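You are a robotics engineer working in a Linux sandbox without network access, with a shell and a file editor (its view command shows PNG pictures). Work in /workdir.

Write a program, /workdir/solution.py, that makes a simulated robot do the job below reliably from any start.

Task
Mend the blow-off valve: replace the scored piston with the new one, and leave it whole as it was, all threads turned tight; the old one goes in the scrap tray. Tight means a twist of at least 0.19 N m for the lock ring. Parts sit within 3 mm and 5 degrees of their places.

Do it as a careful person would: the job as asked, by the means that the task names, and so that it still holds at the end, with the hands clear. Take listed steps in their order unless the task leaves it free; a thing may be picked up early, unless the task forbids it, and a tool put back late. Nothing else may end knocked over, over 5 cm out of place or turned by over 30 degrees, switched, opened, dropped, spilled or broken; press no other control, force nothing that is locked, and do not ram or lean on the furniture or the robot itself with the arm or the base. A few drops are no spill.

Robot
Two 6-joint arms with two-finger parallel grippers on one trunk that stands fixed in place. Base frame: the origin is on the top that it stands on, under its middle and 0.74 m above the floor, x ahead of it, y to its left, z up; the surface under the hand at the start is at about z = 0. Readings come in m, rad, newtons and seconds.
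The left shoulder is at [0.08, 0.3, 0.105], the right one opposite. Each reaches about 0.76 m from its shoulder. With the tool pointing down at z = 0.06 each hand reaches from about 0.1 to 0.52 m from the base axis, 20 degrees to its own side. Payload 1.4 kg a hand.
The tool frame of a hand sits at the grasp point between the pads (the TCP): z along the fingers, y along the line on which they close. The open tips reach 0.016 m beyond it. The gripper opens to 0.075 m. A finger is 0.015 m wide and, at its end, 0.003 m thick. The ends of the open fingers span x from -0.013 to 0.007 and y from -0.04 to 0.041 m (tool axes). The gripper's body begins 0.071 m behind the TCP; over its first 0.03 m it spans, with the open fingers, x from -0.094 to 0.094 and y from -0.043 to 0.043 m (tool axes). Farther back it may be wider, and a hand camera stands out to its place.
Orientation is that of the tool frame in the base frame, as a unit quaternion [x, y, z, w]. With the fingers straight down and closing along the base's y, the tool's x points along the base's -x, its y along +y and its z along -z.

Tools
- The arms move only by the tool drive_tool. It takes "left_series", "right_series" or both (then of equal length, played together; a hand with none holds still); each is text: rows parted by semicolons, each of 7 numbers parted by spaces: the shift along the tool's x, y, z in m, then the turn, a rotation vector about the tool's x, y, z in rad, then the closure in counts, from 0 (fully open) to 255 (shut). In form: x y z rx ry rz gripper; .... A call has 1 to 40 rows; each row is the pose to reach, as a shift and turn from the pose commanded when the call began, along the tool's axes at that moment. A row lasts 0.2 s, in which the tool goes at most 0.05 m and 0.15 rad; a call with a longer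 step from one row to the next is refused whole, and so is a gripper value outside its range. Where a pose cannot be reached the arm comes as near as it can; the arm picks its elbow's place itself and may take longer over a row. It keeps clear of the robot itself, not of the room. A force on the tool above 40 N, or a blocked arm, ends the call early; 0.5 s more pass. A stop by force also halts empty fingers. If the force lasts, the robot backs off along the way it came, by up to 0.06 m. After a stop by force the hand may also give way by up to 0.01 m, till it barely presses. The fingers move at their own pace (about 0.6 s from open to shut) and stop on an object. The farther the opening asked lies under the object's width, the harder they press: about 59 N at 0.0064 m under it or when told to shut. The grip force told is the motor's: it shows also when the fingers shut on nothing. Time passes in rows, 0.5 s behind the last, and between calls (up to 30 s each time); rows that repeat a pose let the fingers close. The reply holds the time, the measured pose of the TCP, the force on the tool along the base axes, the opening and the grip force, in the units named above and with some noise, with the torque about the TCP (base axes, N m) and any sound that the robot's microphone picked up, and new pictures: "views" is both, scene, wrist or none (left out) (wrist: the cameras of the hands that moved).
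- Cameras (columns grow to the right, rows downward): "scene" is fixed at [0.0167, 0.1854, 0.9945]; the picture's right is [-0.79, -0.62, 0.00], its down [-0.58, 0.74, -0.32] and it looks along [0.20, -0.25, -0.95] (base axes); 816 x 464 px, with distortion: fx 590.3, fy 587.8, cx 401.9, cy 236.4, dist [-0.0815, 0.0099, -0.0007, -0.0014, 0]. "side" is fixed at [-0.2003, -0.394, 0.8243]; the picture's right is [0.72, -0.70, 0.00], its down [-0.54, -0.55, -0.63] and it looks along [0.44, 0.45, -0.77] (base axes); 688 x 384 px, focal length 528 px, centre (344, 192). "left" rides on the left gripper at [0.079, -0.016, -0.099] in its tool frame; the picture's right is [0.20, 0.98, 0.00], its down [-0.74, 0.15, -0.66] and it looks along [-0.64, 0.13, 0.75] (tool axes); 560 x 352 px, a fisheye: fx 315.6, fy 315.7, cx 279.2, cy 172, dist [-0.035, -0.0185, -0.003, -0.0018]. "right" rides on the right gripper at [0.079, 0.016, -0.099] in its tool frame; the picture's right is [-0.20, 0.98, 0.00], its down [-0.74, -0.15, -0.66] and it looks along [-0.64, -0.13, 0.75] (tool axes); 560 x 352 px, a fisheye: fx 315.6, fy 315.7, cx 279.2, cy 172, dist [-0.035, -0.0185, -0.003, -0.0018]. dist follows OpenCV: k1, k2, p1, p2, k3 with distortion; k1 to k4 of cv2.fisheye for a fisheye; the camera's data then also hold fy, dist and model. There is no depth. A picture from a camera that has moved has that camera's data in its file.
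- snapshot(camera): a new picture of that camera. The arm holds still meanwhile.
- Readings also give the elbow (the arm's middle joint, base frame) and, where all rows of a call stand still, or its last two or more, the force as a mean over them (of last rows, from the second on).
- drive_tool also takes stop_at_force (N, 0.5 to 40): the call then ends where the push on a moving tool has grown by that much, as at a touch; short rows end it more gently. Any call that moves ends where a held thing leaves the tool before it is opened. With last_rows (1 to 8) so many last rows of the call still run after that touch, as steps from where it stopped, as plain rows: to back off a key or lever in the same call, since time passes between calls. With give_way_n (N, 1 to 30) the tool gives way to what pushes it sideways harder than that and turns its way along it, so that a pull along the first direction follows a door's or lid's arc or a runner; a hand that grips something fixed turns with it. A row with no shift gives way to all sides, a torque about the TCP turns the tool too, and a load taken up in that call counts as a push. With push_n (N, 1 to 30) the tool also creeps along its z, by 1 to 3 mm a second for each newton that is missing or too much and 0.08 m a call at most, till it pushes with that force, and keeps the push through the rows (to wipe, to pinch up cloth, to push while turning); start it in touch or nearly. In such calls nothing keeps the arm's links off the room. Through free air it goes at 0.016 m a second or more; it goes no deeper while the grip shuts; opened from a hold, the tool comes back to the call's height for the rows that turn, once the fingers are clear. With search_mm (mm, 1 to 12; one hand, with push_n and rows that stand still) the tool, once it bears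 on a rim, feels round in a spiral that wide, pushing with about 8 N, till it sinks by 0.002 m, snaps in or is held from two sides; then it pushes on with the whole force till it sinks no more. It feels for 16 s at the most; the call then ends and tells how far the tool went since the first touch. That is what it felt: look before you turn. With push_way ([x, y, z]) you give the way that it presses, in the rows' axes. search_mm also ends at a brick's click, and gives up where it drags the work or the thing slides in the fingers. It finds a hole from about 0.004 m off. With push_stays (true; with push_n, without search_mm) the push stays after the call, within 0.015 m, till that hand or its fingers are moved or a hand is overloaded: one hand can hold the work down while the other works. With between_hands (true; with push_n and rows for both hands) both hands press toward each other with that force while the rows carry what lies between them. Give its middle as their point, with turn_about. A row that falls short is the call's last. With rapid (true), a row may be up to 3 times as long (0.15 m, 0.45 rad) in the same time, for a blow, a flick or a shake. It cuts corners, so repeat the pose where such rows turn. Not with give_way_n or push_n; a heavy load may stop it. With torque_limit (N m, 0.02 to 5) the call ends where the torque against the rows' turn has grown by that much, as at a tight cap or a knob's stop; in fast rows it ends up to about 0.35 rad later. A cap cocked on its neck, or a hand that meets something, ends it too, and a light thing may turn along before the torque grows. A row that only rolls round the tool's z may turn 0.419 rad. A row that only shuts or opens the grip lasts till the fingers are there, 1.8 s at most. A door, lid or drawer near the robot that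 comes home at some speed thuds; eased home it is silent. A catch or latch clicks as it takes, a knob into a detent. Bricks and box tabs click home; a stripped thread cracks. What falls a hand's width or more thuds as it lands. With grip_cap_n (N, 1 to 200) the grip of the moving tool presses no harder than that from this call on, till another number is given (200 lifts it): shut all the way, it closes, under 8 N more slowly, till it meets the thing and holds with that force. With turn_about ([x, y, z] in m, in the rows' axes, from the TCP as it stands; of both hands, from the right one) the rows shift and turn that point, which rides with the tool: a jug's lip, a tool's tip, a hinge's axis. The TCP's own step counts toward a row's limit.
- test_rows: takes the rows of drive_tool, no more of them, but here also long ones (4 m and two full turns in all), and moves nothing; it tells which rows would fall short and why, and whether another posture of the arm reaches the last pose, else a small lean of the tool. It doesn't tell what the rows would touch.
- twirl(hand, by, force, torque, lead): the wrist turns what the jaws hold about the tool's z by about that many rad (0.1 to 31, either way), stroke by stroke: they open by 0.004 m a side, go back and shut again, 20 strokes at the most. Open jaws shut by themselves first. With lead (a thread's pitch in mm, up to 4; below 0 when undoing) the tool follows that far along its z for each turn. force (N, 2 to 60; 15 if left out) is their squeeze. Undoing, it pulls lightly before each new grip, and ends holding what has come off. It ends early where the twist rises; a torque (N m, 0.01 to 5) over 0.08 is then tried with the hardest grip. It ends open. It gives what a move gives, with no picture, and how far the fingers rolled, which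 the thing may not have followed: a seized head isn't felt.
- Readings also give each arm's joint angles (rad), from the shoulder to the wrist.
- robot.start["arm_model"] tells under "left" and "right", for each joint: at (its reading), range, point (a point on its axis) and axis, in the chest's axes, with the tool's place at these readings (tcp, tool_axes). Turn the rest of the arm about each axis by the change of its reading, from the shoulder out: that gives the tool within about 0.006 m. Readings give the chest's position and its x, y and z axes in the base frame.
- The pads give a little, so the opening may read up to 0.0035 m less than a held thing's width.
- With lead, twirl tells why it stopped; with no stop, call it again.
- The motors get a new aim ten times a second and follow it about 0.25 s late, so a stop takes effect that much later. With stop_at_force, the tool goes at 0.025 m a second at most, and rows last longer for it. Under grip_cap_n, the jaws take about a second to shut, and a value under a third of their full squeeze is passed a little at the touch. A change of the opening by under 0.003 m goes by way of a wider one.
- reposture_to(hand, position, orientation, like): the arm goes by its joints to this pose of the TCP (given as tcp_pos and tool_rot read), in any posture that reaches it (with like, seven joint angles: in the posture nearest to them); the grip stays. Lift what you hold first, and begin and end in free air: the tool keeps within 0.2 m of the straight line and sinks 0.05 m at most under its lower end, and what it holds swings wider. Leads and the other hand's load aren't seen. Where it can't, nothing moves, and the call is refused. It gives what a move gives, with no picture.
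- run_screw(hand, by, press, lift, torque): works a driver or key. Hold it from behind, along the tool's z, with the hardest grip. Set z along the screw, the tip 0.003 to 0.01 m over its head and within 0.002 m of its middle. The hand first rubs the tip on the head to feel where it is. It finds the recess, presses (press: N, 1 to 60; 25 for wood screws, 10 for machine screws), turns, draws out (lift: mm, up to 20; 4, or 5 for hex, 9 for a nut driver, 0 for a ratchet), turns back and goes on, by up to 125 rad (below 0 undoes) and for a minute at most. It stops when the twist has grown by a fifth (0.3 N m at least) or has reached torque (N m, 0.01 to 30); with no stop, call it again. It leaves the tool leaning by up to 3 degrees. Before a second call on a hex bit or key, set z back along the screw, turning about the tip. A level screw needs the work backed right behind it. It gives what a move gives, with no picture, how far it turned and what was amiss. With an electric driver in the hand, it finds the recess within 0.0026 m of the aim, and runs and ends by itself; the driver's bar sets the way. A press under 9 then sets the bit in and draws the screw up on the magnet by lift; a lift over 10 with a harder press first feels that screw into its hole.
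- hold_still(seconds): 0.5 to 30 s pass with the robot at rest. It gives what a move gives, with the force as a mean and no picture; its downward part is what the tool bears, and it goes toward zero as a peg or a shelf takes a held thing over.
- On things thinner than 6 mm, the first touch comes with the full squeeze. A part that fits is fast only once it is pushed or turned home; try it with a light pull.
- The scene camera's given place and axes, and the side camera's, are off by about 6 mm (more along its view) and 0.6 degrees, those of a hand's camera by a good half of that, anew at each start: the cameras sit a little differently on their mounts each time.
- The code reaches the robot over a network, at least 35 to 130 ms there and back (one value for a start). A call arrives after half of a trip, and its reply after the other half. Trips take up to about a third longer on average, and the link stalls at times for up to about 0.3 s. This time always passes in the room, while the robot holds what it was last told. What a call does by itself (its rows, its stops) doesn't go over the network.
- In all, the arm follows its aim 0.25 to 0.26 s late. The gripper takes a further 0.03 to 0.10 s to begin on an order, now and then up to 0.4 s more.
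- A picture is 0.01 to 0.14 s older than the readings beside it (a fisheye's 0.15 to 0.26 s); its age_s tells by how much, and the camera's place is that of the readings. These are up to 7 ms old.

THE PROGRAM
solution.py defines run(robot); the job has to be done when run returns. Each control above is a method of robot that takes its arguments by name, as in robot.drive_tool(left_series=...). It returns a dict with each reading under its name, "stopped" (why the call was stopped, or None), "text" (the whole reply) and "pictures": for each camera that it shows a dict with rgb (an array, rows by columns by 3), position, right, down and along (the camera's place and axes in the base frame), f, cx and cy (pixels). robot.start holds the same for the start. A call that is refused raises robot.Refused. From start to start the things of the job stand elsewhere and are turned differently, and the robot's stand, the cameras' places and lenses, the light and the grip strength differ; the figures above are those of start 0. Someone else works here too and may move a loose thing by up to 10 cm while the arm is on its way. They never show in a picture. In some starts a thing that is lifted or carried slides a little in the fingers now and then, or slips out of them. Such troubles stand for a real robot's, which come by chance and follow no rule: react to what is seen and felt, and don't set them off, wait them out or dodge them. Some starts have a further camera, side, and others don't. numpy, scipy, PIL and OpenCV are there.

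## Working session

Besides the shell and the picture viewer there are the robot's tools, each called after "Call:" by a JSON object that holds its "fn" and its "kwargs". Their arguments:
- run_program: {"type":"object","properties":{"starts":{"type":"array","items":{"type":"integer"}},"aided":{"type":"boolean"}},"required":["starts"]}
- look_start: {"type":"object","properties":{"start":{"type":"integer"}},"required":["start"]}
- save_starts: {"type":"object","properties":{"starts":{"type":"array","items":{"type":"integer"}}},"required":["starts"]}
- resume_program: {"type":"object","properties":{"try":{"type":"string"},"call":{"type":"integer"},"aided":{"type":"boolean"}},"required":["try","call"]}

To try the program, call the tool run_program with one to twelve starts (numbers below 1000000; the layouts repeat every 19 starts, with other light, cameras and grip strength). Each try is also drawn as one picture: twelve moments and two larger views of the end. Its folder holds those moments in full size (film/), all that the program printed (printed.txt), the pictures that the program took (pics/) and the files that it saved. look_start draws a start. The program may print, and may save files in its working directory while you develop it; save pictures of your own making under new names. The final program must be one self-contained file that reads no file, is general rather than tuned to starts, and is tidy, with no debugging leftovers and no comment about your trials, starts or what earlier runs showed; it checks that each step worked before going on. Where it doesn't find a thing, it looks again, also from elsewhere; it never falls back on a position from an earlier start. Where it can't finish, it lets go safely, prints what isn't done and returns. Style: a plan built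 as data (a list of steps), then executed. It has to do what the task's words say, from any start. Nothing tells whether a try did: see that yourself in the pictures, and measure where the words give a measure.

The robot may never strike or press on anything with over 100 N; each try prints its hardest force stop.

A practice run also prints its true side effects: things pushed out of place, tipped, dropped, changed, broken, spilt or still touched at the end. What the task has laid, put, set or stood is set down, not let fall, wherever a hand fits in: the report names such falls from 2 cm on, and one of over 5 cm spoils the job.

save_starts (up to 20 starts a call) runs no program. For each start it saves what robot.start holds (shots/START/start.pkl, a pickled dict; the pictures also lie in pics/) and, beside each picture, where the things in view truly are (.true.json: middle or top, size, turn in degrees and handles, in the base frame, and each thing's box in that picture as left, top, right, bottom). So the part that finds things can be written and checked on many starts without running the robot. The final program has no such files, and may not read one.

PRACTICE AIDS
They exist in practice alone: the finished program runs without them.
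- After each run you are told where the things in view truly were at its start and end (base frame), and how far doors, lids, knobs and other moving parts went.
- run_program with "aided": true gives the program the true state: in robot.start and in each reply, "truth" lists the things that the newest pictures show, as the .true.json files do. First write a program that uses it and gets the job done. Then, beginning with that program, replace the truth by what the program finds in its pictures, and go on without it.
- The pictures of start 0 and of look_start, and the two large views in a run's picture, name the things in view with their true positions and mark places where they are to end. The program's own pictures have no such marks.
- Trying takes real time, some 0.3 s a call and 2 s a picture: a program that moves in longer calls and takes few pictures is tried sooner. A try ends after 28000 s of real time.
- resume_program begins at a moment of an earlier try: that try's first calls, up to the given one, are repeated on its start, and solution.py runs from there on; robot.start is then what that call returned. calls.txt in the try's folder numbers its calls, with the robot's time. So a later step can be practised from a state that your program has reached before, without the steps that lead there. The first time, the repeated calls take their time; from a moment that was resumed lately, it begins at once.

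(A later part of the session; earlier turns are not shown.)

```bash
cd /workdir; cat src/a_geom.py src/b_shapes.py src/c_parts.py
```

```text
"""Mends the blow-off valve: takes it apart, scraps the scored piston, builds it up round the new one
and turns the lock ring tight. PLAN, at the end of the file, lists the steps.

Things are found by fitting the edges of their shapes to the pictures. The valve stands fast, so every
picture of it from a hand's camera also tells where that hand truly is.
"""
import copy
from collections import namedtuple
from functools import cached_property

import cv2
import numpy as np
from scipy.spatial.transform import Rotation

MM = 0.001
DEG = np.pi / 180
UP = np.array([0.0, 0.0, 1.0])
UPRIGHT = np.diag([-1.0, 1.0, -1.0])
inv = np.linalg.inv
norm = np.linalg.norm


class Trouble(Exception):
    """A step did not work and cannot be made to."""


class Mishap(Trouble):
    """A step did not work, but may after a fresh look."""


# ---------------------------------------------------------------- poses (4 x 4 matrices)

def pose(p=(0, 0, 0), R=np.eye(3)):
    T = np.eye(4)
    T[:3, :3], T[:3, 3] = R, p
    return T


def turn(vector):
    return cv2.Rodrigues(np.asarray(vector, float))[0]


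def carry(T, points):
    return np.asarray(points) @ T[:3, :3].T + T[:3, 3]


def nudge(T, step):
    """T shifted by step[:3] and turned about its own origin by step[3:]."""
    return pose(T[:3, 3] + step[:3], turn(step[3:]) @ T[:3, :3])


def gap(A, B):
    """The nudge that takes B to A."""
    return np.r_[A[:3, 3] - B[:3, 3], Rotation.from_matrix(A[:3, :3] @ B[:3, :3].T).as_rotvec()]


def shifted(T, shift):
    return pose(T[:3, 3] + shift, T[:3, :3])


def at_height(T, z):
    return pose([T[0, 3], T[1, 3], z], T[:3, :3])


def heading(yaw):
    return np.array([np.cos(yaw), np.sin(yaw), 0.0])


def downward(p, yaw, lean=0.0):
    """Fingers down at p, the hand camera looking along yaw; lean swings the tips that way."""
    return pose(p, turn(yaw * UP) @ turn([0, -lean, 0]) @ UPRIGHT)


def yaw_of(T):
    return np.arctan2(-T[0, 1], T[1, 1])


def tilt_of(T):
    return np.arccos(np.clip(T[2, 2], -1, 1))


def quarters(T):
    """0 for a thing that stands, 1 if it lies on its side, 2 if it is upside down."""
    return int(round(tilt_of(T) / (np.pi / 2)))


def top_way(T):
    """Where the top of a lying thing points."""
    return np.arctan2(T[1, 2], T[0, 2])


def wrap(angle):
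    return (angle + np.pi) % (2 * np.pi) - np.pi


# ---------------------------------------------------------------- pictures

class View:
    """A picture with its camera; `hidden` marks the pixels that the fingers cover."""

    RIM = 200

    def __init__(self, data):
        axes = np.array([data["right"], data["down"], data["along"]], float).T
        self.T = pose(data["position"], Rotation.from_matrix(axes).as_matrix())
        self.focal = np.array([data["f"], data.get("fy", data["f"])], float)
        self.centre = np.array([data["cx"], data["cy"]], float)
        self.fisheye = data.get("model") == "fisheye"
        self.k = np.array(data.get("dist", [0] * 5), float)
        self.rgb = np.asarray(data["rgb"])
        self.image = cv2.GaussianBlur(self.rgb.astype(np.float32), (0, 0), 0.7)
        self.size = np.array(self.rgb.shape[1::-1])
        self.hidden = np.zeros(self.rgb.shape[:2], bool)

    @property
    def eye(self):
        return self.T[:3, 3]

    @cached_property
    def edge_maps(self):
        """For each of twelve directions, how clear an edge across it is at each pixel; with a blank rim."""
        image = cv2.GaussianBlur(self.rgb.astype(np.float32), (0, 0), 1.3)
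        level = 8 * (image.mean(2, keepdims=True) + 25)
        gx, gy = cv2.Sobel(image, -1, 1, 0) / level, cv2.Sobel(image, -1, 0, 1) / level
        xx, xy, yy = (gx * gx).sum(2), (gx * gy).sum(2), (gy * gy).sum(2)
        maps, blank = [], 0.15
        for a in np.arange(12) * np.pi / 12:
            c, s = np.cos(a), np.sin(a)
            square = np.clip(xx * c * c + 2 * xy * c * s + yy * s * s, 0, xx + yy)
            match = np.clip((np.sqrt(square) - 1.5 * np.sqrt(xx + yy - square)) / 0.1, 0, 1)
            match[self.hidden] = blank
            maps.append(np.pad(match, self.RIM, constant_values=blank))
        return maps

    def placed(self, T):
        view = copy.copy(self)
        view.T = T
        return view

    def _bend(self, t):
        k, s = self.k, t * t
        return 1 + s * (k[0] + s * (k[1] + s * (k[2] + s * k[3])))

    def _warp(self, m):
        k, x, y = self.k, m[..., 0], m[..., 1]
        s = np.minimum(x * x + y * y, 1.5)
        g = s * (k[0] + s * (k[1] + s * k[4]))
        return np.stack([x * g + 2 * k[2] * x * y + k[3] * (s + 2 * x * x),
                         y * g + 2 * k[3] * x * y + k[2] * (s + 2 * y * y)], -1)

    def project(self, points):
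        q = (np.asarray(points, float) - self.eye) @ self.T[:3, :3]
        if self.fisheye:
            r = np.hypot(q[..., 0], q[..., 1]) + 1e-12
            t = np.minimum(np.arctan2(r, q[..., 2]), 1.4)
            m = q[..., :2] * (t * self._bend(t) / r)[..., None]
        else:
            m = q[..., :2] / q[..., 2:]
            m = m + self._warp(m)
        return m * self.focal + self.centre

    def rays(self, pixels):
        m = (np.asarray(pixels, float) - self.centre) / self.focal
        if self.fisheye:
            t = d = norm(m, axis=-1, keepdims=True) + 1e-12
            for _ in range(12):
                t = np.minimum(d / self._bend(t), 1.4)
            q = np.concatenate([m * np.sin(t) / d, np.cos(t)], -1)
        else:
            n = m
            for _ in range(8):
                n = m - self._warp(n)
            q = np.concatenate([n, np.ones_like(n[..., :1])], -1)
        return q / norm(q, axis=-1, keepdims=True) @ self.T[:3, :3].T

    def on_level(self, pixels, z):
        rays = self.rays(pixels)
        return self.eye + rays * (z - self.eye[2]) / rays[..., 2:]

    def shows(self, points, margin=5):
        uv = np.round(self.project(points)).astype(int)
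        inside = ((uv >= margin) & (uv < self.size - margin)).all(-1)
        uv = np.clip(uv, 0, self.size - 1)
        return inside & ~self.hidden[uv[..., 1], uv[..., 0]]

    def sample(self, image, pixels):
        q = np.asarray(pixels, np.float32)
        return cv2.remap(image, q[..., 0], q[..., 1], cv2.INTER_CUBIC, borderMode=cv2.BORDER_REPLICATE)


# ---------------------------------------------------------------- solids, by their visible edges

class Slab:
    """A flat box round the z axis (mm)."""

    def __init__(self, half_x, half_y, low, high, count, levels):
        self.half = np.array([half_x, half_y]) * MM
        self.low, self.high = low * MM, high * MM
        self.count, self.levels = count, np.array(levels) * MM

    def holds(self, P):
        return ((abs(P[..., :2]) < self.half - 0.3 * MM).all(-1)
                & (P[..., 2] < self.high - 0.3 * MM) & (P[..., 2] > self.low - MM))

    def edges(self, eye):
        corners = np.array([[1, 1], [-1, 1], [-1, -1], [1, -1]]) * self.half
        for z in self.levels:
            for a, b in zip(corners, np.roll(corners, -1, 0)):
                yield line(np.r_[a, z], np.r_[b, z], self.count, 0.04)


class Turned:
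    """A solid of revolution (mm). Outline rows, bottom up: radius, height, edge points on that
    circle. `bore` is the radius of a hole through it, `marks` are further visible circles."""

    def __init__(self, outline, bore=0.0, marks=(), at=(0, 0), flank=8):
        self.outline = np.array(outline, float) * [MM, MM, 1]
        self.circles = np.array([*outline, *marks], float) * [MM, MM, 1]
        self.bore, self.at, self.flank = bore * MM, np.r_[at, 0] * MM, flank

    def holds(self, P):
        P = P - self.at
        r, play = np.hypot(P[..., 0], P[..., 1]), 0.2 * MM
        heights = self.outline[:, 1] + 1e-7 * np.arange(len(self.outline))
        wall = np.minimum(*(np.interp(P[..., 2] + d, heights, self.outline[:, 0], 0, 0) for d in (play, -play)))
        return (r < wall - play) & (r >= self.bore + play * (self.bore > 0))

    def edges(self, eye):
        eye = eye - self.at
        facing, away = np.arctan2(eye[1], eye[0]), max(np.hypot(eye[0], eye[1]), 1e-6)
        for r, z, count in self.circles:
            if count:
                a = facing + np.arange(count) * 2 * np.pi / count
                yield (np.c_[r * np.cos(a), r * np.sin(a), 0 * a + z] + self.at,
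                       np.c_[-np.sin(a), np.cos(a), 0 * a])
        for (r0, z0, _), (r1, z1, _) in zip(self.outline, self.outline[1:]):
            if self.flank and z1 - z0 > 4.5 * MM:
                side = np.arccos(np.clip((r0 + (r1 - r0) * (eye[2] - z0) / (z1 - z0)) / away, -1, 1))
                for u in heading(facing + side), heading(facing - side):
                    yield line(self.at + r0 * u + z0 * UP, self.at + r1 * u + z1 * UP, self.flank, 0.12)


class Horn:
    """The valve's outlet, on either side of it: it only hides other edges."""

    def holds(self, P):
        return (abs(abs(P[..., 0]) - 38 * MM) < 15 * MM) & (np.hypot(P[..., 1], P[..., 2] - 32 * MM) < 17 * MM)

    def edges(self, eye):
        return []


def line(a, b, count, inset):
    t = np.linspace(inset, 1 - inset, count)[:, None]
    return a + (b - a) * t, np.tile((b - a) / norm(b - a), (count, 1))


SIGHT_STEPS = np.r_[np.arange(0.8, 16, 0.8), np.arange(16, 150, 3)] * MM


def all_edges(view, shape, T):
    found = [edge for solid in shape for edge in solid.edges(carry(inv(T), view.eye))]
    return carry(T, np.vstack([e[0] for e in found])), np.vstack([e[1] for e in found]) @ T[:3, :3].T


def in_sight(view, points, bodies):
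    toward = view.eye - points
    toward /= norm(toward, axis=1, keepdims=True)
    lines = points[:, None] + toward[:, None] * SIGHT_STEPS[:, None]
    free = np.ones(len(points), bool)
    for shape, T in bodies:
        local = carry(inv(T), lines)
        for solid in shape:
            free &= ~solid.holds(local).any(1)
    return free


def visible_edges(view, shape, T, others=()):
    P, D = all_edges(view, shape, T)
    keep = view.shows(P) & in_sight(view, P, [(shape, T), *others])
    return P[keep], D[keep]


# ---------------------------------------------------------------- fitting edges to a picture

def edge_normals(view, P, D):
    uv = view.project(P)
    along = view.project(P + 1e-4 * D) - uv
    along /= norm(along, axis=1, keepdims=True) + 1e-12
    return uv, np.c_[-along[:, 1], along[:, 0]]


def edge_candidates(view, uv, normals, reach):
    """Offsets along each normal, and how clear an edge lies there (0 to 1)."""
    s = np.arange(-reach - 1, reach + 1.01, 0.5)
    across = uv[:, None] + normals[:, None] * s[:, None]
    along = np.c_[normals[:, 1], -normals[:, 0]][:, None]
    profile = sum(view.sample(view.image, across + k * along) for k in (-1, 0, 1)) / 3
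    slope = norm(profile[:, 2:] - profile[:, :-2], axis=2)
    a, b, c = slope[:, :-2], slope[:, 1:-1], slope[:, 2:]
    peak = (b > a) & (b >= c)
    offsets = s[2:-2] + 0.25 * peak * (a - c) / np.minimum(a - 2 * b + c, -1e-6)
    contrast = b / (profile[:, 2:-2].mean(2) + 25)
    return offsets, peak * np.clip((contrast - 0.04) / 0.16, 0, 1)


def nearest_edges(offsets, clarity, expected, blur):
    weights = clarity * np.exp(-0.5 * ((offsets - expected[:, None]) / blur) ** 2)
    total = weights.sum(1)
    return (weights * offsets).sum(1) / (total + 1e-9), total / (total + 0.15)


def edge_jacobian(view, P, uv, normals, origin):
    g = np.stack([((view.project(P + 1e-5 * e) - uv) * normals).sum(1) / 1e-5 for e in np.eye(3)], 1)
    return np.c_[g, np.cross(P - origin, g)]


def fit_edges(view, edges_at, start, expected, spread, blurs=(4, 2.5, 1.5, 0.9, 0.7)):
    """Refines the pose `start` of a thing that is expected at `expected`, give or take `spread`.
    Returns the pose, the share of its edges that the picture bears out, and the information."""
    T, prior = start, np.diag(np.asarray(spread, float) ** -2)
    for blur in blurs:
        P, D = edges_at(T)
        if len(P) < 12:
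            return T, 0.0, np.zeros((6, 6))
        uv, normals = edge_normals(view, P, D)
        offsets, clarity = edge_candidates(view, uv, normals, np.ceil(2.5 * blur))
        J = edge_jacobian(view, P, uv, normals, T[:3, 3])
        step, pull = np.zeros(6), prior @ gap(expected, T)
        for _ in range(4):
            target, support = nearest_edges(offsets, clarity, J @ step, blur)
            weighted = J.T * support / (1.5 * blur) ** 2
            step = np.linalg.solve(weighted @ J + prior, weighted @ target + pull)
        T = nudge(T, step)
    return T, support.mean(), weighted @ J


def search_edges(view, P, D, reach, turns=(0,), zooms=(1,)):
    """The rigid motion that slides edges over the picture to where they match it best."""
    middle = P.mean(0)
    ray = middle - view.eye
    best = (-1.0,)
    for angle in turns:
        R = turn(angle * ray / norm(ray))
        for zoom in zooms:
            M = pose(view.eye + ray / zoom - R @ middle, R)
            uv, normals = edge_normals(view, carry(M, P), D @ R.T)
            kinds = np.round(np.arctan2(normals[:, 1], normals[:, 0]) * 12 / np.pi).astype(int) % 12
            uv = np.clip(np.round(uv).astype(int) + view.RIM - reach, 0, view.size + 2 * (view.RIM - reach) - 1)
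            votes = sum(view.edge_maps[k][v:v + 2 * reach + 1:2, u:u + 2 * reach + 1:2] for (u, v), k in zip(uv, kinds))
            row, column = np.unravel_index(votes.argmax(), votes.shape)
            if votes[row, column] > best[0]:
                best = votes[row, column], M, 2 * np.array([column, row]) - reach
    _, M, slide = best
    uv = view.project(middle)
    R = turn(np.cross(view.rays(uv), view.rays(uv + slide)))
    return pose(view.eye - R @ view.eye, R) @ M


def fit_shape(view, shape, expected, spread, others=(), reach=0, turns=(0,), zooms=(1,), start=None, **options):
    start = expected if start is None else start
    if reach:
        P, D = all_edges(view, shape, start)
        keep = in_sight(view, P, [(shape, start), *others])
        if keep.sum() >= 12:
            start = search_edges(view, P[keep], D[keep], reach, turns, zooms) @ start
    return fit_edges(view, lambda T: visible_edges(view, shape, T, others), start, expected, spread, **options)


# ---------------------------------------------------------------- the valve and its parts (mm)

BODY = [Slab(49.6, 64.6, 1, 9.6, 36, (9.6, 1)), Slab(24.3, 40.4, 9.6, 15.7, 18, (15.7,)), Horn(),
        *(Turned([(3.75, 9.6, 0), (3.75, 11.9, 8)], at=(41 * a, 56 * b), flank=0) for a in (1, -1) for b in (1, -1)),
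        Turned([(22.3, 15.7, 30), (22.3, 49.4, 0)]),
        Turned([(22.5, 49.4, 30), (22.8, 61.5, 40)], bore=19.2, marks=[(19.2, 61.5, 40)])]
WHOLE = BODY + [Turned([(28.5, 52.5, 40), (28.5, 71.2, 40)]),
                Turned([(18.5, 71, 0), (18.5, 104.6, 36), (15, 108, 30), (3, 108, 0), (3, 119, 0)])]
TRAY = [Slab(65, 50, 29.9, 30, 30, (30,))]
TRAY_FLOOR = 0.004
PITCH = 0.0015


class Part:
    """A loose part, its origin in the middle of its underside. It is gripped `grip` above that,
    where it is `width` wide. On the valve it sits at height `home`, and on its way there it is
    lined up at each of the heights `gates`, the first of which is clear of the valve. Unscrewed,
    it rests `rest` above its home. After a fall it may rest at one of the `tilts` (degrees), and is
    then gripped `waist` along its axis, where it is `girth` wide. In a picture, at least the share
    `fill` of it has its tint."""

    def __init__(self, name, tint, shape, width, grip, home, gates, waist, tilts=(90,), girth=None, rest=0.0, fill=0.6):
        self.name, self.tint, self.shape, self.fill = name, tint, shape, fill
        self.width, self.grip, self.home, self.gates = width * MM, grip * MM, home * MM, np.array(gates) * MM
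        self.waist, self.tilts, self.girth = waist * MM, np.array([0, *tilts]) * DEG, (girth or width) * MM
        self.rest = rest * MM
        self.outline = np.vstack([solid.outline[:, :2] for solid in shape])
        self.radius, self.height = self.outline.max(0)

    def depth(self, tilt):
        """How far it reaches below its origin."""
        return max(0, (self.outline @ [abs(np.sin(tilt)), -np.cos(tilt)]).max())

    def resting(self, point, yaw=0.0, tilt=0.0):
        """Its pose with its waist over a point of the table and its top tipped toward yaw."""
        return pose(point + self.depth(tilt) * UP - self.waist * np.sin(tilt) * heading(yaw), turn(yaw * UP) @ turn([0, tilt, 0]))

    def foot(self, T):
        """The point of the table under its waist."""
        return np.r_[carry(T, self.waist * UP)[:2], T[2, 3] - self.depth(tilt_of(T))]

    def settled(self, T):
        """The resting pose that is nearest to T."""
        return self.resting(self.foot(T), top_way(T), self.tilts[abs(self.tilts - tilt_of(T)).argmin()])

    def top(self, T):
        return T[2, 3] + self.depth(np.pi - tilt_of(T))

    def span(self, T):
        return self.girth if quarters(T) else self.width


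PISTON = [Turned([(15.8, 0.5, 40), (15.8, 24.8, 0), (15.3, 25.9, 40), (7, 26, 0), (7, 28.5, 0), (5.8, 28.6, 0),
                  (5.8, 52.5, 0), (4.4, 54.3, 16)], flank=10)]
RING = Part("lock ring", "dark",
            [Turned([(28.7, 0.5, 48), (28.7, 18.8, 48)], bore=23, marks=[(23, 0.5, 36)]),
             Turned([(28.7, 15, 0), (28.7, 18.8, 0)], bore=19.2, marks=[(19.2, 18.8, 36)])],
            57, 19, 52, (124, 97), 9.5, (90, 180), rest=5, fill=0.5)
DOME = Part("dome", "grey",
            [Turned([(18.5, 0, 0), (18.5, 6, 0), (22.7, 6, 0), (22.7, 9.2, 40), (18.4, 9.2, 30), (18.5, 48.7, 36),
                     (15, 52, 30), (3, 52, 0), (3, 63, 0)])],
            36.5, 33, 56, (105, 66), 31, (96,), fill=0.2)
SEAT = Part("spring seat", "red", [Turned([(8, 0, 24), (8, 3, 0), (13.7, 3.1, 40), (13.7, 14.5, 40)])],
            27.3, 19.5, 85, (92,), 8.8, (90, 180))
SPRING = Part("spring", "yellow", [Turned([(12.2, 1, 40), (12.2, 32, 40)], bore=8.7, marks=[(8.7, 32, 30)], flank=12)],
              24.4, 28, 56, (89, 63), 16, fill=0.45)
OLD_PISTON = Part("scored piston", "dark", PISTON, 11.3, 51, 30, (67, 60), 15, girth=31.6)
NEW_PISTON = Part("new piston", "yellow", PISTON, 11.3, 51, 30, (67, 60), 15, girth=31.6)
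```

```bash
cd /workdir; cat src/c_spot.py src/e_room.py
```

```text
# ---------------------------------------------------------------- finding things by colour and outline

MAT = np.array([0.37, 0.50, 0.39], np.float32)


def tints(view):
    """Masks by colour, once the light has been evened out on the green mat."""
    image = cv2.GaussianBlur(view.rgb.astype(np.float32) / 255, (0, 0), 0.9)
    hue, sat, value = cv2.split(cv2.cvtColor(image, cv2.COLOR_RGB2HSV))
    green = (abs(hue - 125) < 50) & (sat > 0.13) & (sat < 0.6) & (value > 0.2)
    if green.mean() > 0.02:
        hue, sat, value = cv2.split(cv2.cvtColor(image * MAT / np.median(image[green], 0), cv2.COLOR_RGB2HSV))
    masks = {"mat": (abs(hue - 128) < 35) & (sat > 0.15) & (sat < 0.5) & (value > 0.2),
             "red": (abs(hue - 180) > 162) & (sat > 0.5) & (value > 0.13),
             "yellow": (abs(hue - 47) < 24) & (sat > 0.5) & (value > 0.13),
             "grey": (sat < 0.15) & (value > 0.3),
             "white": (sat < 0.25) & (value > 0.68)}
    masks["dark"] = (value < 0.27) & ~masks["mat"] & ~masks["red"] & ~(masks["yellow"] & (value > 0.2))
    masks["metal"] = ~(masks["mat"] | masks["red"] | masks["yellow"])
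    return {name: mask & ~view.hidden for name, mask in masks.items()}


def disc(radius):
    return cv2.getStructuringElement(cv2.MORPH_ELLIPSE, (2 * int(radius) + 1,) * 2)


def patches(view, mask, level, close, thin):
    """The mask as seen from above on a level, with gaps closed and thin things dropped: the
    outline of each patch (m), largest first."""
    cell, corner = 0.002, np.array([-0.1, -0.65])
    x, y = np.meshgrid(np.arange(450) * cell + corner[0], np.arange(650) * cell + corner[1])
    uv = view.project(np.dstack([x, y, 0 * x + level])).astype(np.float32)
    plan = cv2.remap(mask.astype(np.uint8), uv[..., 0], uv[..., 1], cv2.INTER_NEAREST)
    plan = cv2.morphologyEx(plan, cv2.MORPH_CLOSE, disc(close / cell))
    plan = cv2.morphologyEx(plan, cv2.MORPH_OPEN, np.ones((int(thin / cell) + 1,) * 2, np.uint8))
    outlines = sorted(cv2.findContours(plan, cv2.RETR_EXTERNAL, cv2.CHAIN_APPROX_NONE)[0], key=cv2.contourArea)
    return [(outline[:, 0] * cell + corner).astype(np.float32) for outline in outlines[::-1]]


def oblong(outline):
    """The rectangle round an outline: its pose, with x along the long side, and its two sides."""
    (x, y), sides, angle = cv2.minAreaRect(outline)
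    return pose([x, y, 0], turn((angle + 90 * (sides[1] > sides[0])) * DEG * UP)), max(sides), min(sides)


def find_valve(view):
    fits = []
    for outline in patches(view, tints(view)["metal"], 0.01, 0.006, 0.05):
        T, length, breadth = oblong(outline)
        if 0.1 < length < 0.2 and 0.075 < breadth < 0.16 and T[0, 3] > 0.11:
            fits += [fit_shape(view, WHOLE, T @ pose(R=turn(yaw * UP)), [0.02, 0.02, 1e-4, 1e-4, 1e-4, 0.1],
                               reach=12, blurs=(1.5, 1, 0.7, 0.6))
                     for yaw in np.arange(-2, 3) * 0.12 + np.pi / 2]
    return max([(None, 0.5), *fits], key=lambda fit: fit[1])[0]


def find_tray(view):
    for outline in patches(view, tints(view)["red"], 0.028, 0.006, 0.04):
        T, length, breadth = oblong(outline)
        if 0.115 < length < 0.165 and 0.085 < breadth < 0.135:
            return fit_shape(view, TRAY, T, [0.01, 0.01, 1e-4, 1e-4, 1e-4, 0.05], blurs=(2.5, 1.5, 1))[0]
    return None


def find_leaflet(view):
    """The ends of the leaflet's lower edge."""
    for outline in patches(view, tints(view)["white"], 0, 0.008, 0.006):
        if cv2.contourArea(outline) > 0.015 and 0.22 < outline[:, 0].min() < 0.6:
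            corners = cv2.approxPolyDP(cv2.convexHull(outline), 0.01, True)[:, 0]
            sides = [(a, b) for a, b in zip(corners, np.roll(corners, -1, 0)) if abs(a[1] - b[1]) > 0.2 and a[0] + b[0] < 1.3]
            if sides:
                return sorted(min(sides, key=lambda side: side[0][0] + side[1][0]), key=lambda end: end[1])
    return None


def silhouette(view, part, T):
    mask = np.zeros(view.hidden.shape, np.uint8)
    a = np.arange(16) * np.pi / 8
    circles = [view.project(carry(T, np.c_[r * np.cos(a), r * np.sin(a), 0 * a + z])) for r, z in part.outline]
    for pair in zip(circles, circles[1:]):
        cv2.fillConvexPoly(mask, cv2.convexHull(np.round(16 * np.vstack(pair)).astype(np.int32)), 1, shift=4)
    return mask


def coloured(view, mask, part, T):
    """The share of the part's outline that has its colour, and the share of a seam round it."""
    inside = silhouette(view, part, T)
    seam = cv2.dilate(inside, disc(5)) > cv2.dilate(inside, disc(2))
    inside, seam = (inside > 0) & ~view.hidden, seam & ~view.hidden
    return mask[inside].sum() / max(inside.sum(), 30), mask[seam].sum() / max(seam.sum(), 30)


ON_TABLE = np.array([0.01, 0.01, 0.002, 0.015, 0.015, 0.2])


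def fit_resting(view, part, guess, others):
    """A part's pose, the share of its edges that are borne out, and a merit that also counts how many they are."""
    size = min(view.focal[0] * part.radius / norm(guess[:3, 3] - view.eye), 150)
    T, support, _ = max((fit_shape(view, part.shape, guess, ON_TABLE, others, reach=reach,
                                   turns=np.linspace(-0.2, 0.2, 5) if quarters(guess) == 1 else (0,),
                                   blurs=(2.5, 1.5, 0.9, 0.7) if view.fisheye else (1.8, 1.2, 0.7))
                         for reach in (0, int(0.7 * size) + 2)), key=lambda fit: fit[1])
    return T, support, (support - 0.45) * len(visible_edges(view, part.shape, T, others)[0])


def guesses(view, part, pixel):
    """The ways in which a part may rest on the table with its middle at a pixel."""
    for tilt in part.tilts:
        for yaw in np.arange(12 if np.sin(tilt) > 0.5 else 1) * np.pi / 6:
            T = part.resting(np.zeros(3), yaw, tilt)
            middle = carry(T, part.height * (0.8 if part is DOME and not tilt else 0.45) * UP)
            yield shifted(T, view.on_level(pixel, middle[2]) - middle)


def find_part(view, part, allowed, others=(), best=None, record=0.0):
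    """The pose of a part that rests on the table, whichever way up, at a point that is `allowed`.
    A pose `best` stands unless its merit `record` is beaten."""
    mask = tints(view)[part.tint]
    spots = cv2.morphologyEx(mask.astype(np.uint8), cv2.MORPH_OPEN, np.ones((3, 3), np.uint8))
    _, _, stats, middles = cv2.connectedComponentsWithStats(cv2.morphologyEx(spots, cv2.MORPH_CLOSE, disc(3 * view.fisheye)))
    for area, middle in zip(stats[1:, 4], middles[1:]):
        for T in guesses(view, part, middle) if view.rays(middle)[2] < -0.3 else ():
            if allowed(part.foot(T)) and 0.12 < area / (silhouette(view, part, T).sum() + 1) < 1.8:
                T, support, merit = fit_resting(view, part, T, others)
                share, seam = coloured(view, mask, part, T)
                if merit > record and support > (0.6 if quarters(T) and not view.fisheye else 0.5) and share > part.fill and seam < 0.5:
                    best, record = T, merit
    return best


def find_again(view, part, guess, others, doubt=0.0):
    """The pose of a part that should rest about as guessed, or None. If no more than the share `doubt`
    of its edges bear the guess out, it is also sought afresh."""
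    T, support, merit = fit_resting(view, part, part.settled(guess), others)
    if support < (0.48 if coloured(view, tints(view)[part.tint], part, T)[0] > max(part.fill, 0.5) else 0.62):
        T, merit = None, 0.0
    if T is None or support <= doubt:
        T = find_part(view, part, lambda p: norm((p - part.foot(guess))[:2]) < 0.035, others, T, merit)
    return T


def find_hold(view, part, expected, others):
    """Where a part sits in the fingers, in the hand's frame. It may have slid down or swung."""
    T, support, _ = fit_shape(view, part.shape, expected, [0.0012, 0.001, 0.003, 0.01, 0.03, 1e-3], others)
    if support < 0.68:
        gripped = expected @ pose(norm(expected[:3, 3]) * UP)
        fits = [fit_shape(view, part.shape, gripped @ pose(-z * UP, turn([0, swing, 0])), [0.003, 0.001, 0.004, 0.01, 0.1, 1e-3], others)
                for z in np.arange(part.grip - 0.004, part.height + 0.018, 0.004) for swing in (0, 0.2, -0.2)]
        slid, better, _ = max(fits, key=lambda fit: fit[1])
        if better > support + 0.1:
            return slid, better
    return T, support


# ---------------------------------------------------------------- what stands where

class Block:
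    """An obstacle: a box whose upright edges are rounded outward by `radius`."""

    def __init__(self, T, half, radius=0.0):
        self.inverse, self.half, self.radius = inv(T), np.array(half), radius

    def distance(self, points):
        q = abs(carry(self.inverse, points)) - self.half
        across = norm(np.maximum(q[..., :2], 0), axis=-1) + np.minimum(q[..., :2].max(-1), 0) - self.radius
        return np.hypot(np.maximum(across, 0), np.maximum(q[..., 2], 0)) + np.minimum(np.maximum(across, q[..., 2]), 0)


def post(point, radius, height):
    return Block(pose([point[0], point[1], 0]), (0, 0, height), radius)


class Bench:
    """Where things were last seen."""

    LEAFLET_LEAN, LEAFLET_HEIGHT = 27 * DEG, 0.3

    def __init__(self, bases):
        self.bases = bases
        self.valve = self.tray = self.leaflet = None
        self.stack = [OLD_PISTON, SPRING, SEAT, DOME, RING]
        self.loose = {}
        self.strayed = {}       # the parts that had to be sought, with the places that they were missed at

    @property
    def axis(self):
        return self.valve[:3, 3]

    @property
    def top(self):
        return max([0.062] + [part.home + part.height for part in self.stack])

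    def spot(self, view, part, guess, close=False):
        """Notes where a loose part rests. One that has strayed may have landed any way up."""
        doubt = 0.0 if close else 1.0 if part in self.strayed else 0.72
        T = find_again(view, part, guess, self.bodies(but=part), doubt)
        if T is None:
            self.strayed.setdefault(part, []).extend([] if close else [part.foot(guess)])
            raise Mishap(f"the {part.name} is not where it should be")
        self.loose[part] = T
        return T

    def on_valve(self, part, lift=0.0):
        return shifted(self.valve, (part.home + lift) * UP)

    def bodies(self, but=None):
        return ([(part.shape, self.on_valve(part)) for part in self.stack if part is not but]
                + [(part.shape, T) for part, T in self.loose.items() if part is not but])

    def fixtures(self, but=()):
        blocks = [post((0, 0), 0.055, 0.08), post((0, 0), 0.04, 0.6)] + [post(base, 0.045, 0.15) for base in self.bases]
        if self.valve is not None:
            blocks.append(Block(self.valve, (0.05, 0.065, 0.016)))
            if "valve" not in but:
                blocks += [post(self.axis, 0.029, self.top), Block(self.valve, (0.053, 0.017, 0.05))]
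        if self.tray is not None and "tray" not in but:
            blocks.append(Block(self.tray, (0.066, 0.051, 0.03)))
        if self.leaflet is not None:
            a, b = self.leaflet
            R = turn(np.arctan2(a[0] - b[0], b[1] - a[1]) * UP) @ turn([0, self.LEAFLET_LEAN, 0])
            face = pose(np.r_[(a + b) / 2, 0], R) @ pose([0.1, 0, 0])
            blocks.append(Block(face, (0.1, norm(a - b) / 2, self.LEAFLET_HEIGHT)))
        return blocks

    def obstacles(self, but=()):
        return (self.fixtures(but) + [Block(pose(base), (0.04, 0.105, 0.012)) for base in self.bases]
                + [Block(T @ pose(part.height / 2 * UP), (0, 0, part.height / 2), part.radius)
                   for part, T in self.loose.items() if part not in but])

    def may_rest(self, part, point):
        """Whether a part is to be sought at a point: where the hands work, nothing known stands
        and it has not been sought in vain twice already."""
        return (point[0] > -0.02 and min(norm(point - base) for base in self.bases) < 0.56
                and all(block.distance(point) > 0 for block in self.fixtures(["tray"] * (part is OLD_PISTON)))
                and all(norm((point - other.foot(T))[:2]) > 0.022 for other, T in self.loose.items())
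                and sum(norm((point - miss)[:2]) < 0.02 for miss in self.strayed.get(part, [])) < 2)

    def in_tray(self, part):
        return part in self.loose and Block(self.tray, (0.055, 0.04, 0.03)).distance(part.foot(self.loose[part])) < 0

    def clearance(self, points, but=()):
        return min(block.distance(points).min() for block in self.obstacles(but))
```

```bash
cd /workdir; cat src/d_hand.py src/dev.py exp16.py exp12.py
```

```text
# ---------------------------------------------------------------- one arm with its hand

OPEN = 0.075
BENT_ELBOW = 0.46
BALL = np.array([np.cos(b) * heading(a) + np.sin(b) * UP for a in np.arange(8) * np.pi / 4 for b in (-1.2, -0.6, 0, 0.6)])
# Outlines of the finger next to the camera and of the other one: x, outward from the pad, z (mm).
FINGERS = np.array([
    [[5.3, 24.8, -51.0], [5.45, 7.66, -10.2], [5.4, 2.7, 17.66], [4.84, 0, 16.74], [-11.45, 0, 11.25], [-31.67, 0, -26.58]],
    [[5.88, 24.41, -51.22], [6.17, 7.1, -10.61], [6.3, 2.2, 16.12], [5.26, 0, 16.4], [-6.63, 0, 15.95], [-33.95, 0, -20.16]],
])


class Chain:
    """Forward and inverse kinematics from the robot's arm model."""

    def __init__(self, model, chest):
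        used = norm(model["axis"], axis=1) > 0.5
        self.used = used
        self.rest = np.array(model["at"])[used]
        self.low, self.high = np.array(model["range"])[used].T
        self.low[2] = BENT_ELBOW
        self.points = carry(chest, np.array(model["point"])[used])
        self.axes = np.array(model["axis"])[used] @ chest[:3, :3].T
        self.axes /= norm(self.axes, axis=1, keepdims=True)
        self.tool = chest @ pose(model["tcp"], Rotation.from_matrix(np.array(model["tool_axes"]).T).as_matrix())

    def forward(self, q):
        """The tool's pose and its Jacobian."""
        T, axes, points = np.eye(4), [], []
        for angle, axis, point in zip(q - self.rest, self.axes, self.points):
            axes.append(T[:3, :3] @ axis)
            points.append(carry(T, point))
            R = turn(angle * axis)
            T = T @ pose(point - R @ point, R)
        T = T @ self.tool
        return T, np.c_[np.cross(axes, T[:3, 3] - np.array(points)), axes].T

    def inverse(self, target):
        """Joint angles for a pose, their limits ignored; None where it is out of reach."""
        q = self.rest.copy()
        offset = target[:2, 3] - self.points[0, :2]
        bearing = np.arctan2(offset[1], offset[0])
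        q[0] = bearing * self.axes[0, 2]
        q[5] = wrap(yaw_of(target) - bearing) * self.axes[5, 2]
        for _ in range(40):
            T, J = self.forward(q)
            miss = gap(target, T)
            if norm(miss) < 1e-5:
                return q
            step = np.linalg.solve(J.T @ J + 1e-5 * np.eye(6), J.T @ miss)
            q = q + step * min(1, 0.4 / abs(step).max())
        return None


class Hand:
    """Moves in true poses. What the motors read is corrected by joint offsets and a shift,
    both learnt from the camera's fixes on the valve, and by what the last fix left over."""

    OFFSET_SPREAD = np.r_[np.array([2, 0.4, 0.4, 3.5, 2.5, 2.5]) * DEG, 0.025, 0.025, 0.015]
    JIGGLE = np.array([1, 1, -1, 1, 1, -1]) * 0.001
    MOST_SAG = np.array([0.003, 0.003, 0.006, 0.01, 0.01, 0.01])
    FIX_SPREAD = np.r_[np.array([0.7, 0.7, 0.7]) * MM, np.array([0.2, 0.2, 0.25]) * DEG]

    def __init__(self, link, name):
        self.link, self.name = link, name
        self.side = 1 if name == "left" else -1
        state = link.state
        chest = pose(state["chest position"], np.array(state["chest axes"]).T)
        self.chain = Chain(state["arm_model"][name], chest)
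        self.base = self.chain.points[0] * [1, 1, 0]
        self.mount = inv(self.read()) @ View(state["pictures"][name]).T
        self.closure, self.aim, self.sag = 0, self.read(), np.zeros(6)
        self.offsets, self.leftover = np.zeros(9), np.zeros(6)
        self.information = np.diag(self.OFFSET_SPREAD ** -2)
        self.evidence = np.zeros(9)
        self._learn(self.read(), np.array([0.012, 0.012, 0.006, 1, 1, 1]))

    # ---- readings

    def reading(self, key):
        return self.link.state[f"{self.name}_{key}"]

    @property
    def width(self):
        return self.reading("width")

    @property
    def empty(self):
        return self.closure < 255 or self.width < 0.003

    @property
    def joints(self):
        return np.array(self.reading("joint angles"))[self.chain.used]

    def read(self):
        return pose(self.reading("tcp_pos"), Rotation.from_quat(self.reading("tool_rot")).as_matrix())

    def _modelled(self):
        q = self.joints
        bend = self.chain.forward(q + self.offsets[:6])[0] @ inv(self.chain.forward(q)[0])
        return shifted(bend @ self.read(), self.offsets[6:])

    @property
    def T(self):
        """Where the tool truly is, as far as is known."""
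        return nudge(self._modelled(), self.leftover)

    def _learn(self, true, spread):
        H = np.c_[self.chain.forward(self.joints + self.offsets[:6])[1], np.eye(6)[:, :3]]
        seen = gap(true, self._modelled()) + H @ self.offsets
        self.information += H.T / spread ** 2 @ H
        self.evidence += H.T / spread ** 2 @ seen
        self.offsets = np.linalg.solve(self.information, self.evidence)

    def fix(self, true, spread=0.0):
        self._learn(true, np.hypot(self.FIX_SPREAD, spread))
        self.leftover = gap(true, self._modelled())

    def joints_for(self, target):
        q = self.chain.inverse(shifted(nudge(target, -self.leftover), -self.offsets[6:]))
        return None if q is None else q - self.offsets[:6]

    def slack(self, q):
        """How far (rad) each joint may still go, both as it reads and as it truly stands."""
        if q is None:
            return np.full(6, -0.1)
        both = np.array([q, q + self.offsets[:6]])
        return np.minimum(both - self.chain.low, self.chain.high - both).min(0) - 0.04

    def radius(self, T):
        return norm(T[:2, 3] - self.base[:2])

    def bearing(self, point):
        return np.arctan2(point[1] - self.base[1], point[0] - self.base[0])

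    def hull(self, poses, opening):
        """Points on the outside of the hand at some poses, and of the motor that stands out from its wrist."""
        half = opening / MM / 2
        fingers = [[x, side * y, z] for z, back, thick in ((16, -8, 3), (0, -20, 6), (-20, -35, 12), (-40, -60, 21), (-65, -94, 28))
                   for x in np.linspace(6, back, 4) for y in (half, half + thick) for side in (1, -1)]
        body = [[x, y, z] for x in (6, -44, -94) for y in (-45, 0, 45) for z in (-71, -100)]
        wrist = [[r * np.cos(a) - 44, r * np.sin(a), z] for r, z in ((35, -140), (70, -200), (70, -240)) for a in np.arange(8) * np.pi / 4]
        camera = [[x, y * self.side, z] for x in (60, 97) for y in (-34, -16, 3) for z in (-85, -120)]
        points = [carry(T, np.array(fingers + body + wrist + camera) * MM) for T in poses]
        for T in poses:
            joint = carry(T, [-0.044, 0, -0.16])
            outward = np.cross(np.cross(heading(self.bearing(joint)), UP), T[:3, 2])
            points.append(joint + 0.07 * outward / norm(outward) + 0.035 * BALL)
        return np.vstack(points)

    # ---- camera

    def _finger(self, which, outline):
        sign = (1 - 2 * which) * -self.side
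        outline = np.array(outline) * MM
        return outline * [1, sign, 1] + [0, sign * self.width / 2, 0]

    def find_mount(self):
        """Finds where the camera sits on the hand from the outlines of the open fingers."""
        view = self.link.picture(self.name).placed(self.mount)
        edges = [line(a, b, count, 0.12) for which in (0, 1)
                 for points in [self._finger(which, FINGERS[which])]
                 for a, b, count in zip(points, points[1:], (14, 8, 2, 4, 20))]
        P, D = np.vstack([e[0] for e in edges]), np.vstack([e[1] for e in edges])
        start = search_edges(view, P, D, 24, zooms=(0.94, 0.97, 1, 1.03, 1.06))
        start = pose(carry(start, P.mean(0)) - P.mean(0))
        T, support, _ = fit_edges(view, lambda T: (carry(T, P), D @ T[:3, :3].T), start, np.eye(4),
                                  [0.004] * 3 + [0.2 * DEG] * 3, blurs=(5, 3, 2, 1.2, 0.7, 0.5))
        if support > 0.6:
            self.mount = inv(T) @ self.mount
        return support > 0.6

    def look(self):
        view = self.link.picture(self.name).placed(self.mount)
        covered = np.zeros(view.hidden.shape, np.uint8)
        for which, finger in enumerate(FINGERS):
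            for inner in [*finger[4:], [-58, 0, -70]], [[6, 0, -70]]:
                points = self._finger(which, [[6, 28, -75], [6, 27, -56], *finger[:4], *inner, [6, 0, -85]])
                border = np.vstack([line(a, b, 5, 0)[0] for a, b in zip(points, np.roll(points, -1, 0))])
                cv2.fillPoly(covered, [np.round(view.project(border)).astype(np.int32)], 1)
        covered[int(view.project([0.03, 0, -0.062])[1]):] = 1
        view.hidden = cv2.dilate(covered, np.ones((7, 7), np.uint8)) > 0
        return view.placed(self.T @ self.mount)

    # ---- motion

    def _series(self, poses):
        rows = [" ".join(f"{x:.5f}" for x in gap(T, np.eye(4))) + f" {self.closure}" for T in poses]
        return {f"{self.name}_series": ";".join(rows)}

    def reaches(self, target):
        """Whether the robot lets the hand go to a pose, a little nearer its base and up, without meeting itself."""
        if min(self.radius(target), self.radius(target @ pose(-0.2 * UP))) > 0.18:
            return True
        bearing = self.bearing(target[:3, 3])
        way = [downward(self.base + 0.22 * heading(a) + 0.12 * UP, a) for a in np.linspace(self.bearing(self.aim[:3, 3]), bearing, 4)]
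        way += [shifted(target, out * heading(bearing) + z * UP) for out, z in ((0.07, 0), (-0.008, 0), (-0.008, 0.03))]
        return "fall short" not in self.link.call("test_rows", **self._series([inv(self.aim) @ self._as_read(T) for T in way]))["text"]

    def rows(self, poses, **options):
        """Plays poses given relative to the present command."""
        reply = self.link.call("drive_tool", **self._series(poses), **options)
        stop = reply["stopped"] or "out of reach" in reply["text"] and f"the {self.name} hand fell short"
        self.aim = self.read() if stop else self.aim @ poses[-1]
        if stop:
            raise Mishap(stop)
        if self.closure == 255 and self.empty:
            raise Mishap("the fingers have shut on nothing")

    def _as_read(self, target):
        """The pose to command for a true one. Where wrist or elbow go no farther, the hand goes
        lower if it is close to the arm's base; else its tips swing outward."""
        outward = np.cross(heading(self.bearing(target[:3, 3])), UP)
        relief = np.r_[0, 0, -0.25, 0, 0, 0] if self.radius(target) < 0.16 else np.r_[0, 0, 0, outward]
        for _ in range(25):
            q = self.joints_for(target)
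            lack = -self.slack(q)[2:4].min()
            if lack <= 0:
                return nudge(self.chain.forward(q)[0], self.sag)
            target = nudge(target, min(lack + 0.003, 0.05) * relief)
        raise Mishap(f"the {self.name} hand cannot reach {np.round(target[:3, 3], 2)}")

    def follow(self, targets, step=0.025, jiggle=False):
        """Commands a line through true poses, on from the last command. A jiggle at its end
        shakes the joints out of their friction, so that they land where they are told."""
        path = [self.aim]
        for target in targets:
            start, way = path[-1], gap(self._as_read(target), path[-1])
            count = int(max(1, np.ceil(norm(way[:3]) / step), np.ceil(norm(way[3:]) / 0.14)))
            path += [nudge(start, way * (i + 1) / count) for i in range(count)]
        end = path[-1]
        if jiggle:
            q = self.chain.inverse(end)
            path += [self.chain.forward(q + swing * self.JIGGLE)[0] for swing in (16, -12, 8, -4)]
        path = path[1:] + [end]
        for first in range(0, len(path), 40):
            self.rows([inv(self.aim) @ T for T in path[first:first + 40]])

    def settle(self, *targets, within=1.5 * MM, **options):
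        """Lands on the last target, in free air. What the arm sags under its command is made up for."""
        for _ in range(3):
            self.follow(targets, jiggle=True, **options)
            targets, miss = targets[-1:], gap(targets[-1], self.T)
            self.sag = np.clip(0.2 * self.sag + 0.8 * gap(self.aim, self.read()), -self.MOST_SAG, self.MOST_SAG)
            if norm(miss[:2]) < within and abs(miss[2]) < 1.5 * within:
                return True
        return False

    def jaws(self, width, **options):
        self.closure = int(np.clip(round(255 * (1 - width / OPEN)), 0, 255))
        self.rows([np.eye(4)], **options)


class Link:
    """The robot, with its newest readings."""

    def __init__(self, robot):
        self.robot, self.state = robot, dict(robot.start)

    def call(self, name, **arguments):
        try:
            reply = getattr(self.robot, name)(**arguments)
        except self.robot.Refused as refusal:
            raise Mishap(str(refusal))
        self.state.update({key: value for key, value in reply.items() if key != "pictures"})
        return reply

    def picture(self, camera):
        return View(self.call("snapshot", camera=camera)["pictures"][camera])


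import pickle as _pk, sys as _sys, os as _os, time as _time, traceback as _tb, types as _types
np.set_printoptions(precision=1,suppress=True,linewidth=250)
_out=open('out.txt','w',buffering=1)
_J=[None];_t0=_time.time()
_print=print
def say(*a): _print(*a,file=_out)
def print(*a): _print(*a);say('!!',*a)
_NAMES={'lock ring':'lock ring','dome':'valve dome','spring seat':'spring seat','spring':'piston spring','scored piston':'scored piston','new piston':'new piston'}
class Rec:
    "logs every call"
    def __init__(s,robot): s._r=robot; s.start=robot.start; s.Refused=robot.Refused; s.n=0; s.f=open('log.pkl','wb'); _pk.dump({k:v for k,v in robot.start.items() if k!='pictures'},s.f)
    def __getattr__(s,name):
        def f(**kw):
            s.n+=1
            r=getattr(s._r,name)(**kw); _pk.dump((s.n,name,kw,{k:v for k,v in r.items() if k!='pictures'},{c:{k:v for k,v in p.items() if k!='rgb'} for c,p in r.get('pictures',{}).items()}),s.f); s.f.flush()
            if r.get('stopped'): say('   #',s.n,name,'STOP',r['stopped'][:110 if 'as much as was asked' not in r['stopped'] else 60])
            x=[l for l in r['text'].split('\n') if not l.startswith(('left','right','chest','time_s','taken','stopped')) or 'out of reach' in l]
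            if x and name!='test_rows': say('   #',s.n,name,'TEXT',x)
            return r
        return f
def _v0():
    b=_J[0].bench
    return np.zeros(3) if b.valve is None else b.valve[:3,3]
def show(h,tag=''):
    T=h.T;p=T[:3,3]-_v0();j=_J[0]
    say('#%d'%h.link.robot.n,tag,'t%.0f'%h.link.state['time_s'],h.name[0],p*1000,'tilt',T[:2,2]/DEG,'roll %.0f'%(wrap(yaw_of(T)-h.bearing(T[:3,3]))/DEG),'F',h.reading('wrist_force'),'Tz',h.reading('ft_torque')[2],'w %.1f'%(h.width*1000),h.reading('finger_force'),*(('part',((T@j.hold)[:3,3]-_v0())*1e3) if j.held else ()))
def _reg(): _sys.modules.setdefault(__name__,_types.ModuleType(__name__)).__dict__.update({k:v for k,v in globals().items() if isinstance(v,type)})
_PARTS={k:v for k,v in globals().items() if isinstance(v,Part)}
class _P(_pk.Pickler):
    def persistent_id(s,o): return next((k for k,v in _PARTS.items() if v is o),None)
class _U(_pk.Unpickler):
    def persistent_load(s,k): return _PARTS[k]
def keep(job,step,tag=''):
    link=job.link;r=link.robot;link.robot=None;st=link.state;link.state={k:(v if k!='pictures' else dict.fromkeys(v)) for k,v in st.items()}
    _reg();_P(open('state_%d.pkl'%r.n,'wb')).dump((job,step));link.robot=r;link.state=st;say('kept',r.n,tag)
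def restore(robot,run,n):
    _reg();job,step=_U(open(f'/workdir/runs/{run}/state_{n}.pkl','rb')).load();job.link.robot=Rec(robot);job.link.robot.n=n;_J[0]=job
    for h in job.hands:
        if not hasattr(h,'sag'): h.sag=np.zeros(6);h.chain.low[2]=BENT_ELBOW
    if not hasattr(job.bench,'strayed'): job.bench.strayed={}
    return job,step
def truth(L,name=None):
    d={t['name']:t for t in L.state.get('truth',[]) if 'centre' in t and not any(n in t['name'] for n in ('leaf','tub','aero'))}
    return d.get(_NAMES.get(name,name)) if name else d
def tr(L,*names):
    say('      truth',' | '.join('%s %s y%.0f t%.0f'%(k,(np.array(t['centre'])*1e3).round().astype(int),t['yaw'],t['tilt']) for k,t in truth(L).items() if not names or k in [_NAMES.get(n,n) for n in names]))
def dump_view(view,link,tag,**more):
    d=dict(view.__dict__);d.pop('image');d.update(more);d['truth']=truth(link);_os.makedirs('views',exist_ok=True);_pk.dump(d,open('views/%04d_%s.pkl'%(link.robot.n,tag),'wb'))
K6=np.array([1e3,1e3,1e3,57.3,57.3,57.3])
def _wrap(owner,name,after=None,before=None):
    f=getattr(owner,name) if owner else globals()[name]
    def g(*a,**k):
        if before: before(*a,**k)
        r=f(*a,**k)
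        if after: after(r,*a,**k)
        return r
    if owner: setattr(owner,name,g)
    else: globals()[name]=g
_last={}
def _fit(r,view,shape,expected,*a,**k):
    _last['fit']=r
    if not _last.get('quiet') and (view.fisheye or shape is not WHOLE) and not (len(a) and len(a[0]) and abs(a[0][4]-0.1)<1e-9 and a[0][0]==0.003):
        nm='valve' if shape is BODY or shape is WHOLE else next((p.name for p in _PARTS.values() if p.shape is shape),'?')
        say('      fit',nm,'%.2f'%r[1],gap(r[0],expected)*K6,'at',r[0][:3,3]*1e3 if nm!='valve' else '')
_wrap(None,'fit_shape',_fit)
_wrap(None,'coloured',lambda r,v,m,p,*a,**k:_last.get('quiet') or say('      colour',p.name,'%.2f %.2f'%r))
_wrap(None,'fit_resting',lambda r,v,p,*a,**k:_last.get('quiet') and r[1]>0.55 and say('         try %.2f merit %.0f tilt %.0f way %.0f'%(r[1],r[2],tilt_of(r[0])/DEG,top_way(r[0])/DEG)))
_wrap(None,'find_part',lambda *a,**k:_last.update(quiet=0),lambda *a,**k:_last.update(quiet=1))
for _n in 'find_part','find_again': _wrap(None,_n,lambda r,v,p,*a,**k:(say('      found',p.name,None if r is None else (p.foot(r)*1e3,'tilt %.0f way %.0f'%(tilt_of(r)/DEG,top_way(r)/DEG))),tr(_J[0].link,p.name)))
_wrap(Job,'lift_of',lambda r,j,p,v:(say('      lift_of',p.name,r),tr(j.link,p.name)))
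_wrap(Job,'check_hold',lambda r,j,v:say('      hold',j.hold[:3,3]*1e3,'lean %.1f'%(j.lean/DEG)))
def _look(r,h):
    j=_J[0];dump_view(r,h.link,h.name[0]+'_'+(j.held.name.replace(' ','') if j.held else ''),mount=h.mount,V=j.bench.valve,hold=j.hold if j.held else None,held=j.held.name if j.held else None,stack=[p.name for p in j.bench.stack],width=h.width,loose={p.name:T for p,T in j.bench.loose.items()})
    if j.held: tr(h.link,j.held.name)
_wrap(Hand,'look',_look)
_wrap(Link,'picture',lambda r,L,camera:dump_view(r,L,camera) if camera in('scene','side') else None)
_wrap(Hand,'rows',lambda r,h,poses,**k:show(h,'%d%s'%(len(poses),' '+str(k) if k else '')))
_wrap(Hand,'find_mount',lambda r,h:say('mount',r,h.mount[:3,3]*1e3))
_wrap(Job,'stance',lambda r,j,h,pt,*a,**k:say('      stance',h.name[0],pt*1e3,'r %.0f score %.2f roll %.1f lean %.2f'%(norm(pt[:2]-h.base[:2])*1e3,r.score,wrap(r.yaw-h.bearing(pt)),r.lean)))
for _n in ('train','take_off','lower_in','set_down','pick_up','park','touch_down','release','grip','recover','locate','tighten','free_hand'):
    if hasattr(Job,_n): _wrap(Job,_n,before=lambda j,*a,_n=_n,**k:say('--',_n,*[x.name for x in a if isinstance(x,(Part,Hand))]))
def play(job,first=0,last=99):
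    for i,(name,*args) in list(enumerate(PLAN))[first:last]:
        keep(job,i);say('==',i,name,*[a.name for a in args],'real %.0f cpu %.0f'%(_time.time()-_t0,_time.process_time()))
        carry_out(job,name,*args)
    keep(job,min(last,len(PLAN)));say('== end real %.0f cpu %.0f'%(_time.time()-_t0,_time.process_time()))
def fresh(robot):
    _J[0]=Job(Rec(robot));return _J[0]
def guarded(f):
    def run(robot):
        try: f(robot)
        except Exception: say(_tb.format_exc());print(_tb.format_exc()[-100:])
    return run
_travel=Job.travel;_todo={};_rng=[None]
def travel(job,target,but=()):
    hand,b,part=job.hand,job.bench,job.held
    if part in _todo and (('valve' in but)==_todo[part]) and abs(job.lean)<0.1:
        height=max(CRUISE,b.top+0.012+job.overhang)
        a,e=[downward(T[:3,3]*[1,1,0]+height*UP,yaw_of(T)) for T in (hand.T,target)]
        mids=[M for f in _rng[0].uniform(0,1,30) for M in [nudge(a,f*gap(e,a))] if norm(M[:2,3]-b.axis[:2])>0.065 and hand.radius(M)>0.17]
        if mids:
            del _todo[part];mid=mids[0];hand.follow([a,mid])
            say('DROP',part.name,'from',(hand.T[:3,3]-b.axis)*1e3)
            hand.closure=int(255*(1-(hand.width+0.006)/OPEN))
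            try: hand.follow([nudge(mid,0.02*gap(e,a)/norm(gap(e,a)[:3]))])
            except Mishap: pass
            hand.jaws(0);raise Mishap('dropped')
    return _travel(job,target,but)
Job.travel=travel
@guarded
def run(robot):
    job=fresh(robot);play(job,0,1)
    _rng[0]=rng=np.random.default_rng(int(job.bench.axis[0]*1e6))
    _todo.update({p:bool(rng.integers(2)) for p in (RING,DOME,SEAT,SPRING)});_todo[OLD_PISTON]=False;_todo[NEW_PISTON]=True
    for i in range(1,12):
        try: play(job,i,i+1)
        except Trouble as t:
            print('FAILED',PLAN[i][0],PLAN[i][1].name,t);return
@guarded
def run(robot):
    job,step=restore(robot,'019_start31',420)
    for part in SEAT,RING,SPRING,DOME,NEW_PISTON:
        job.bench.loose.pop(part)
    for part in NEW_PISTON,SEAT,RING,SPRING,DOME:
        job.locate(part)
    play(job,step)
```

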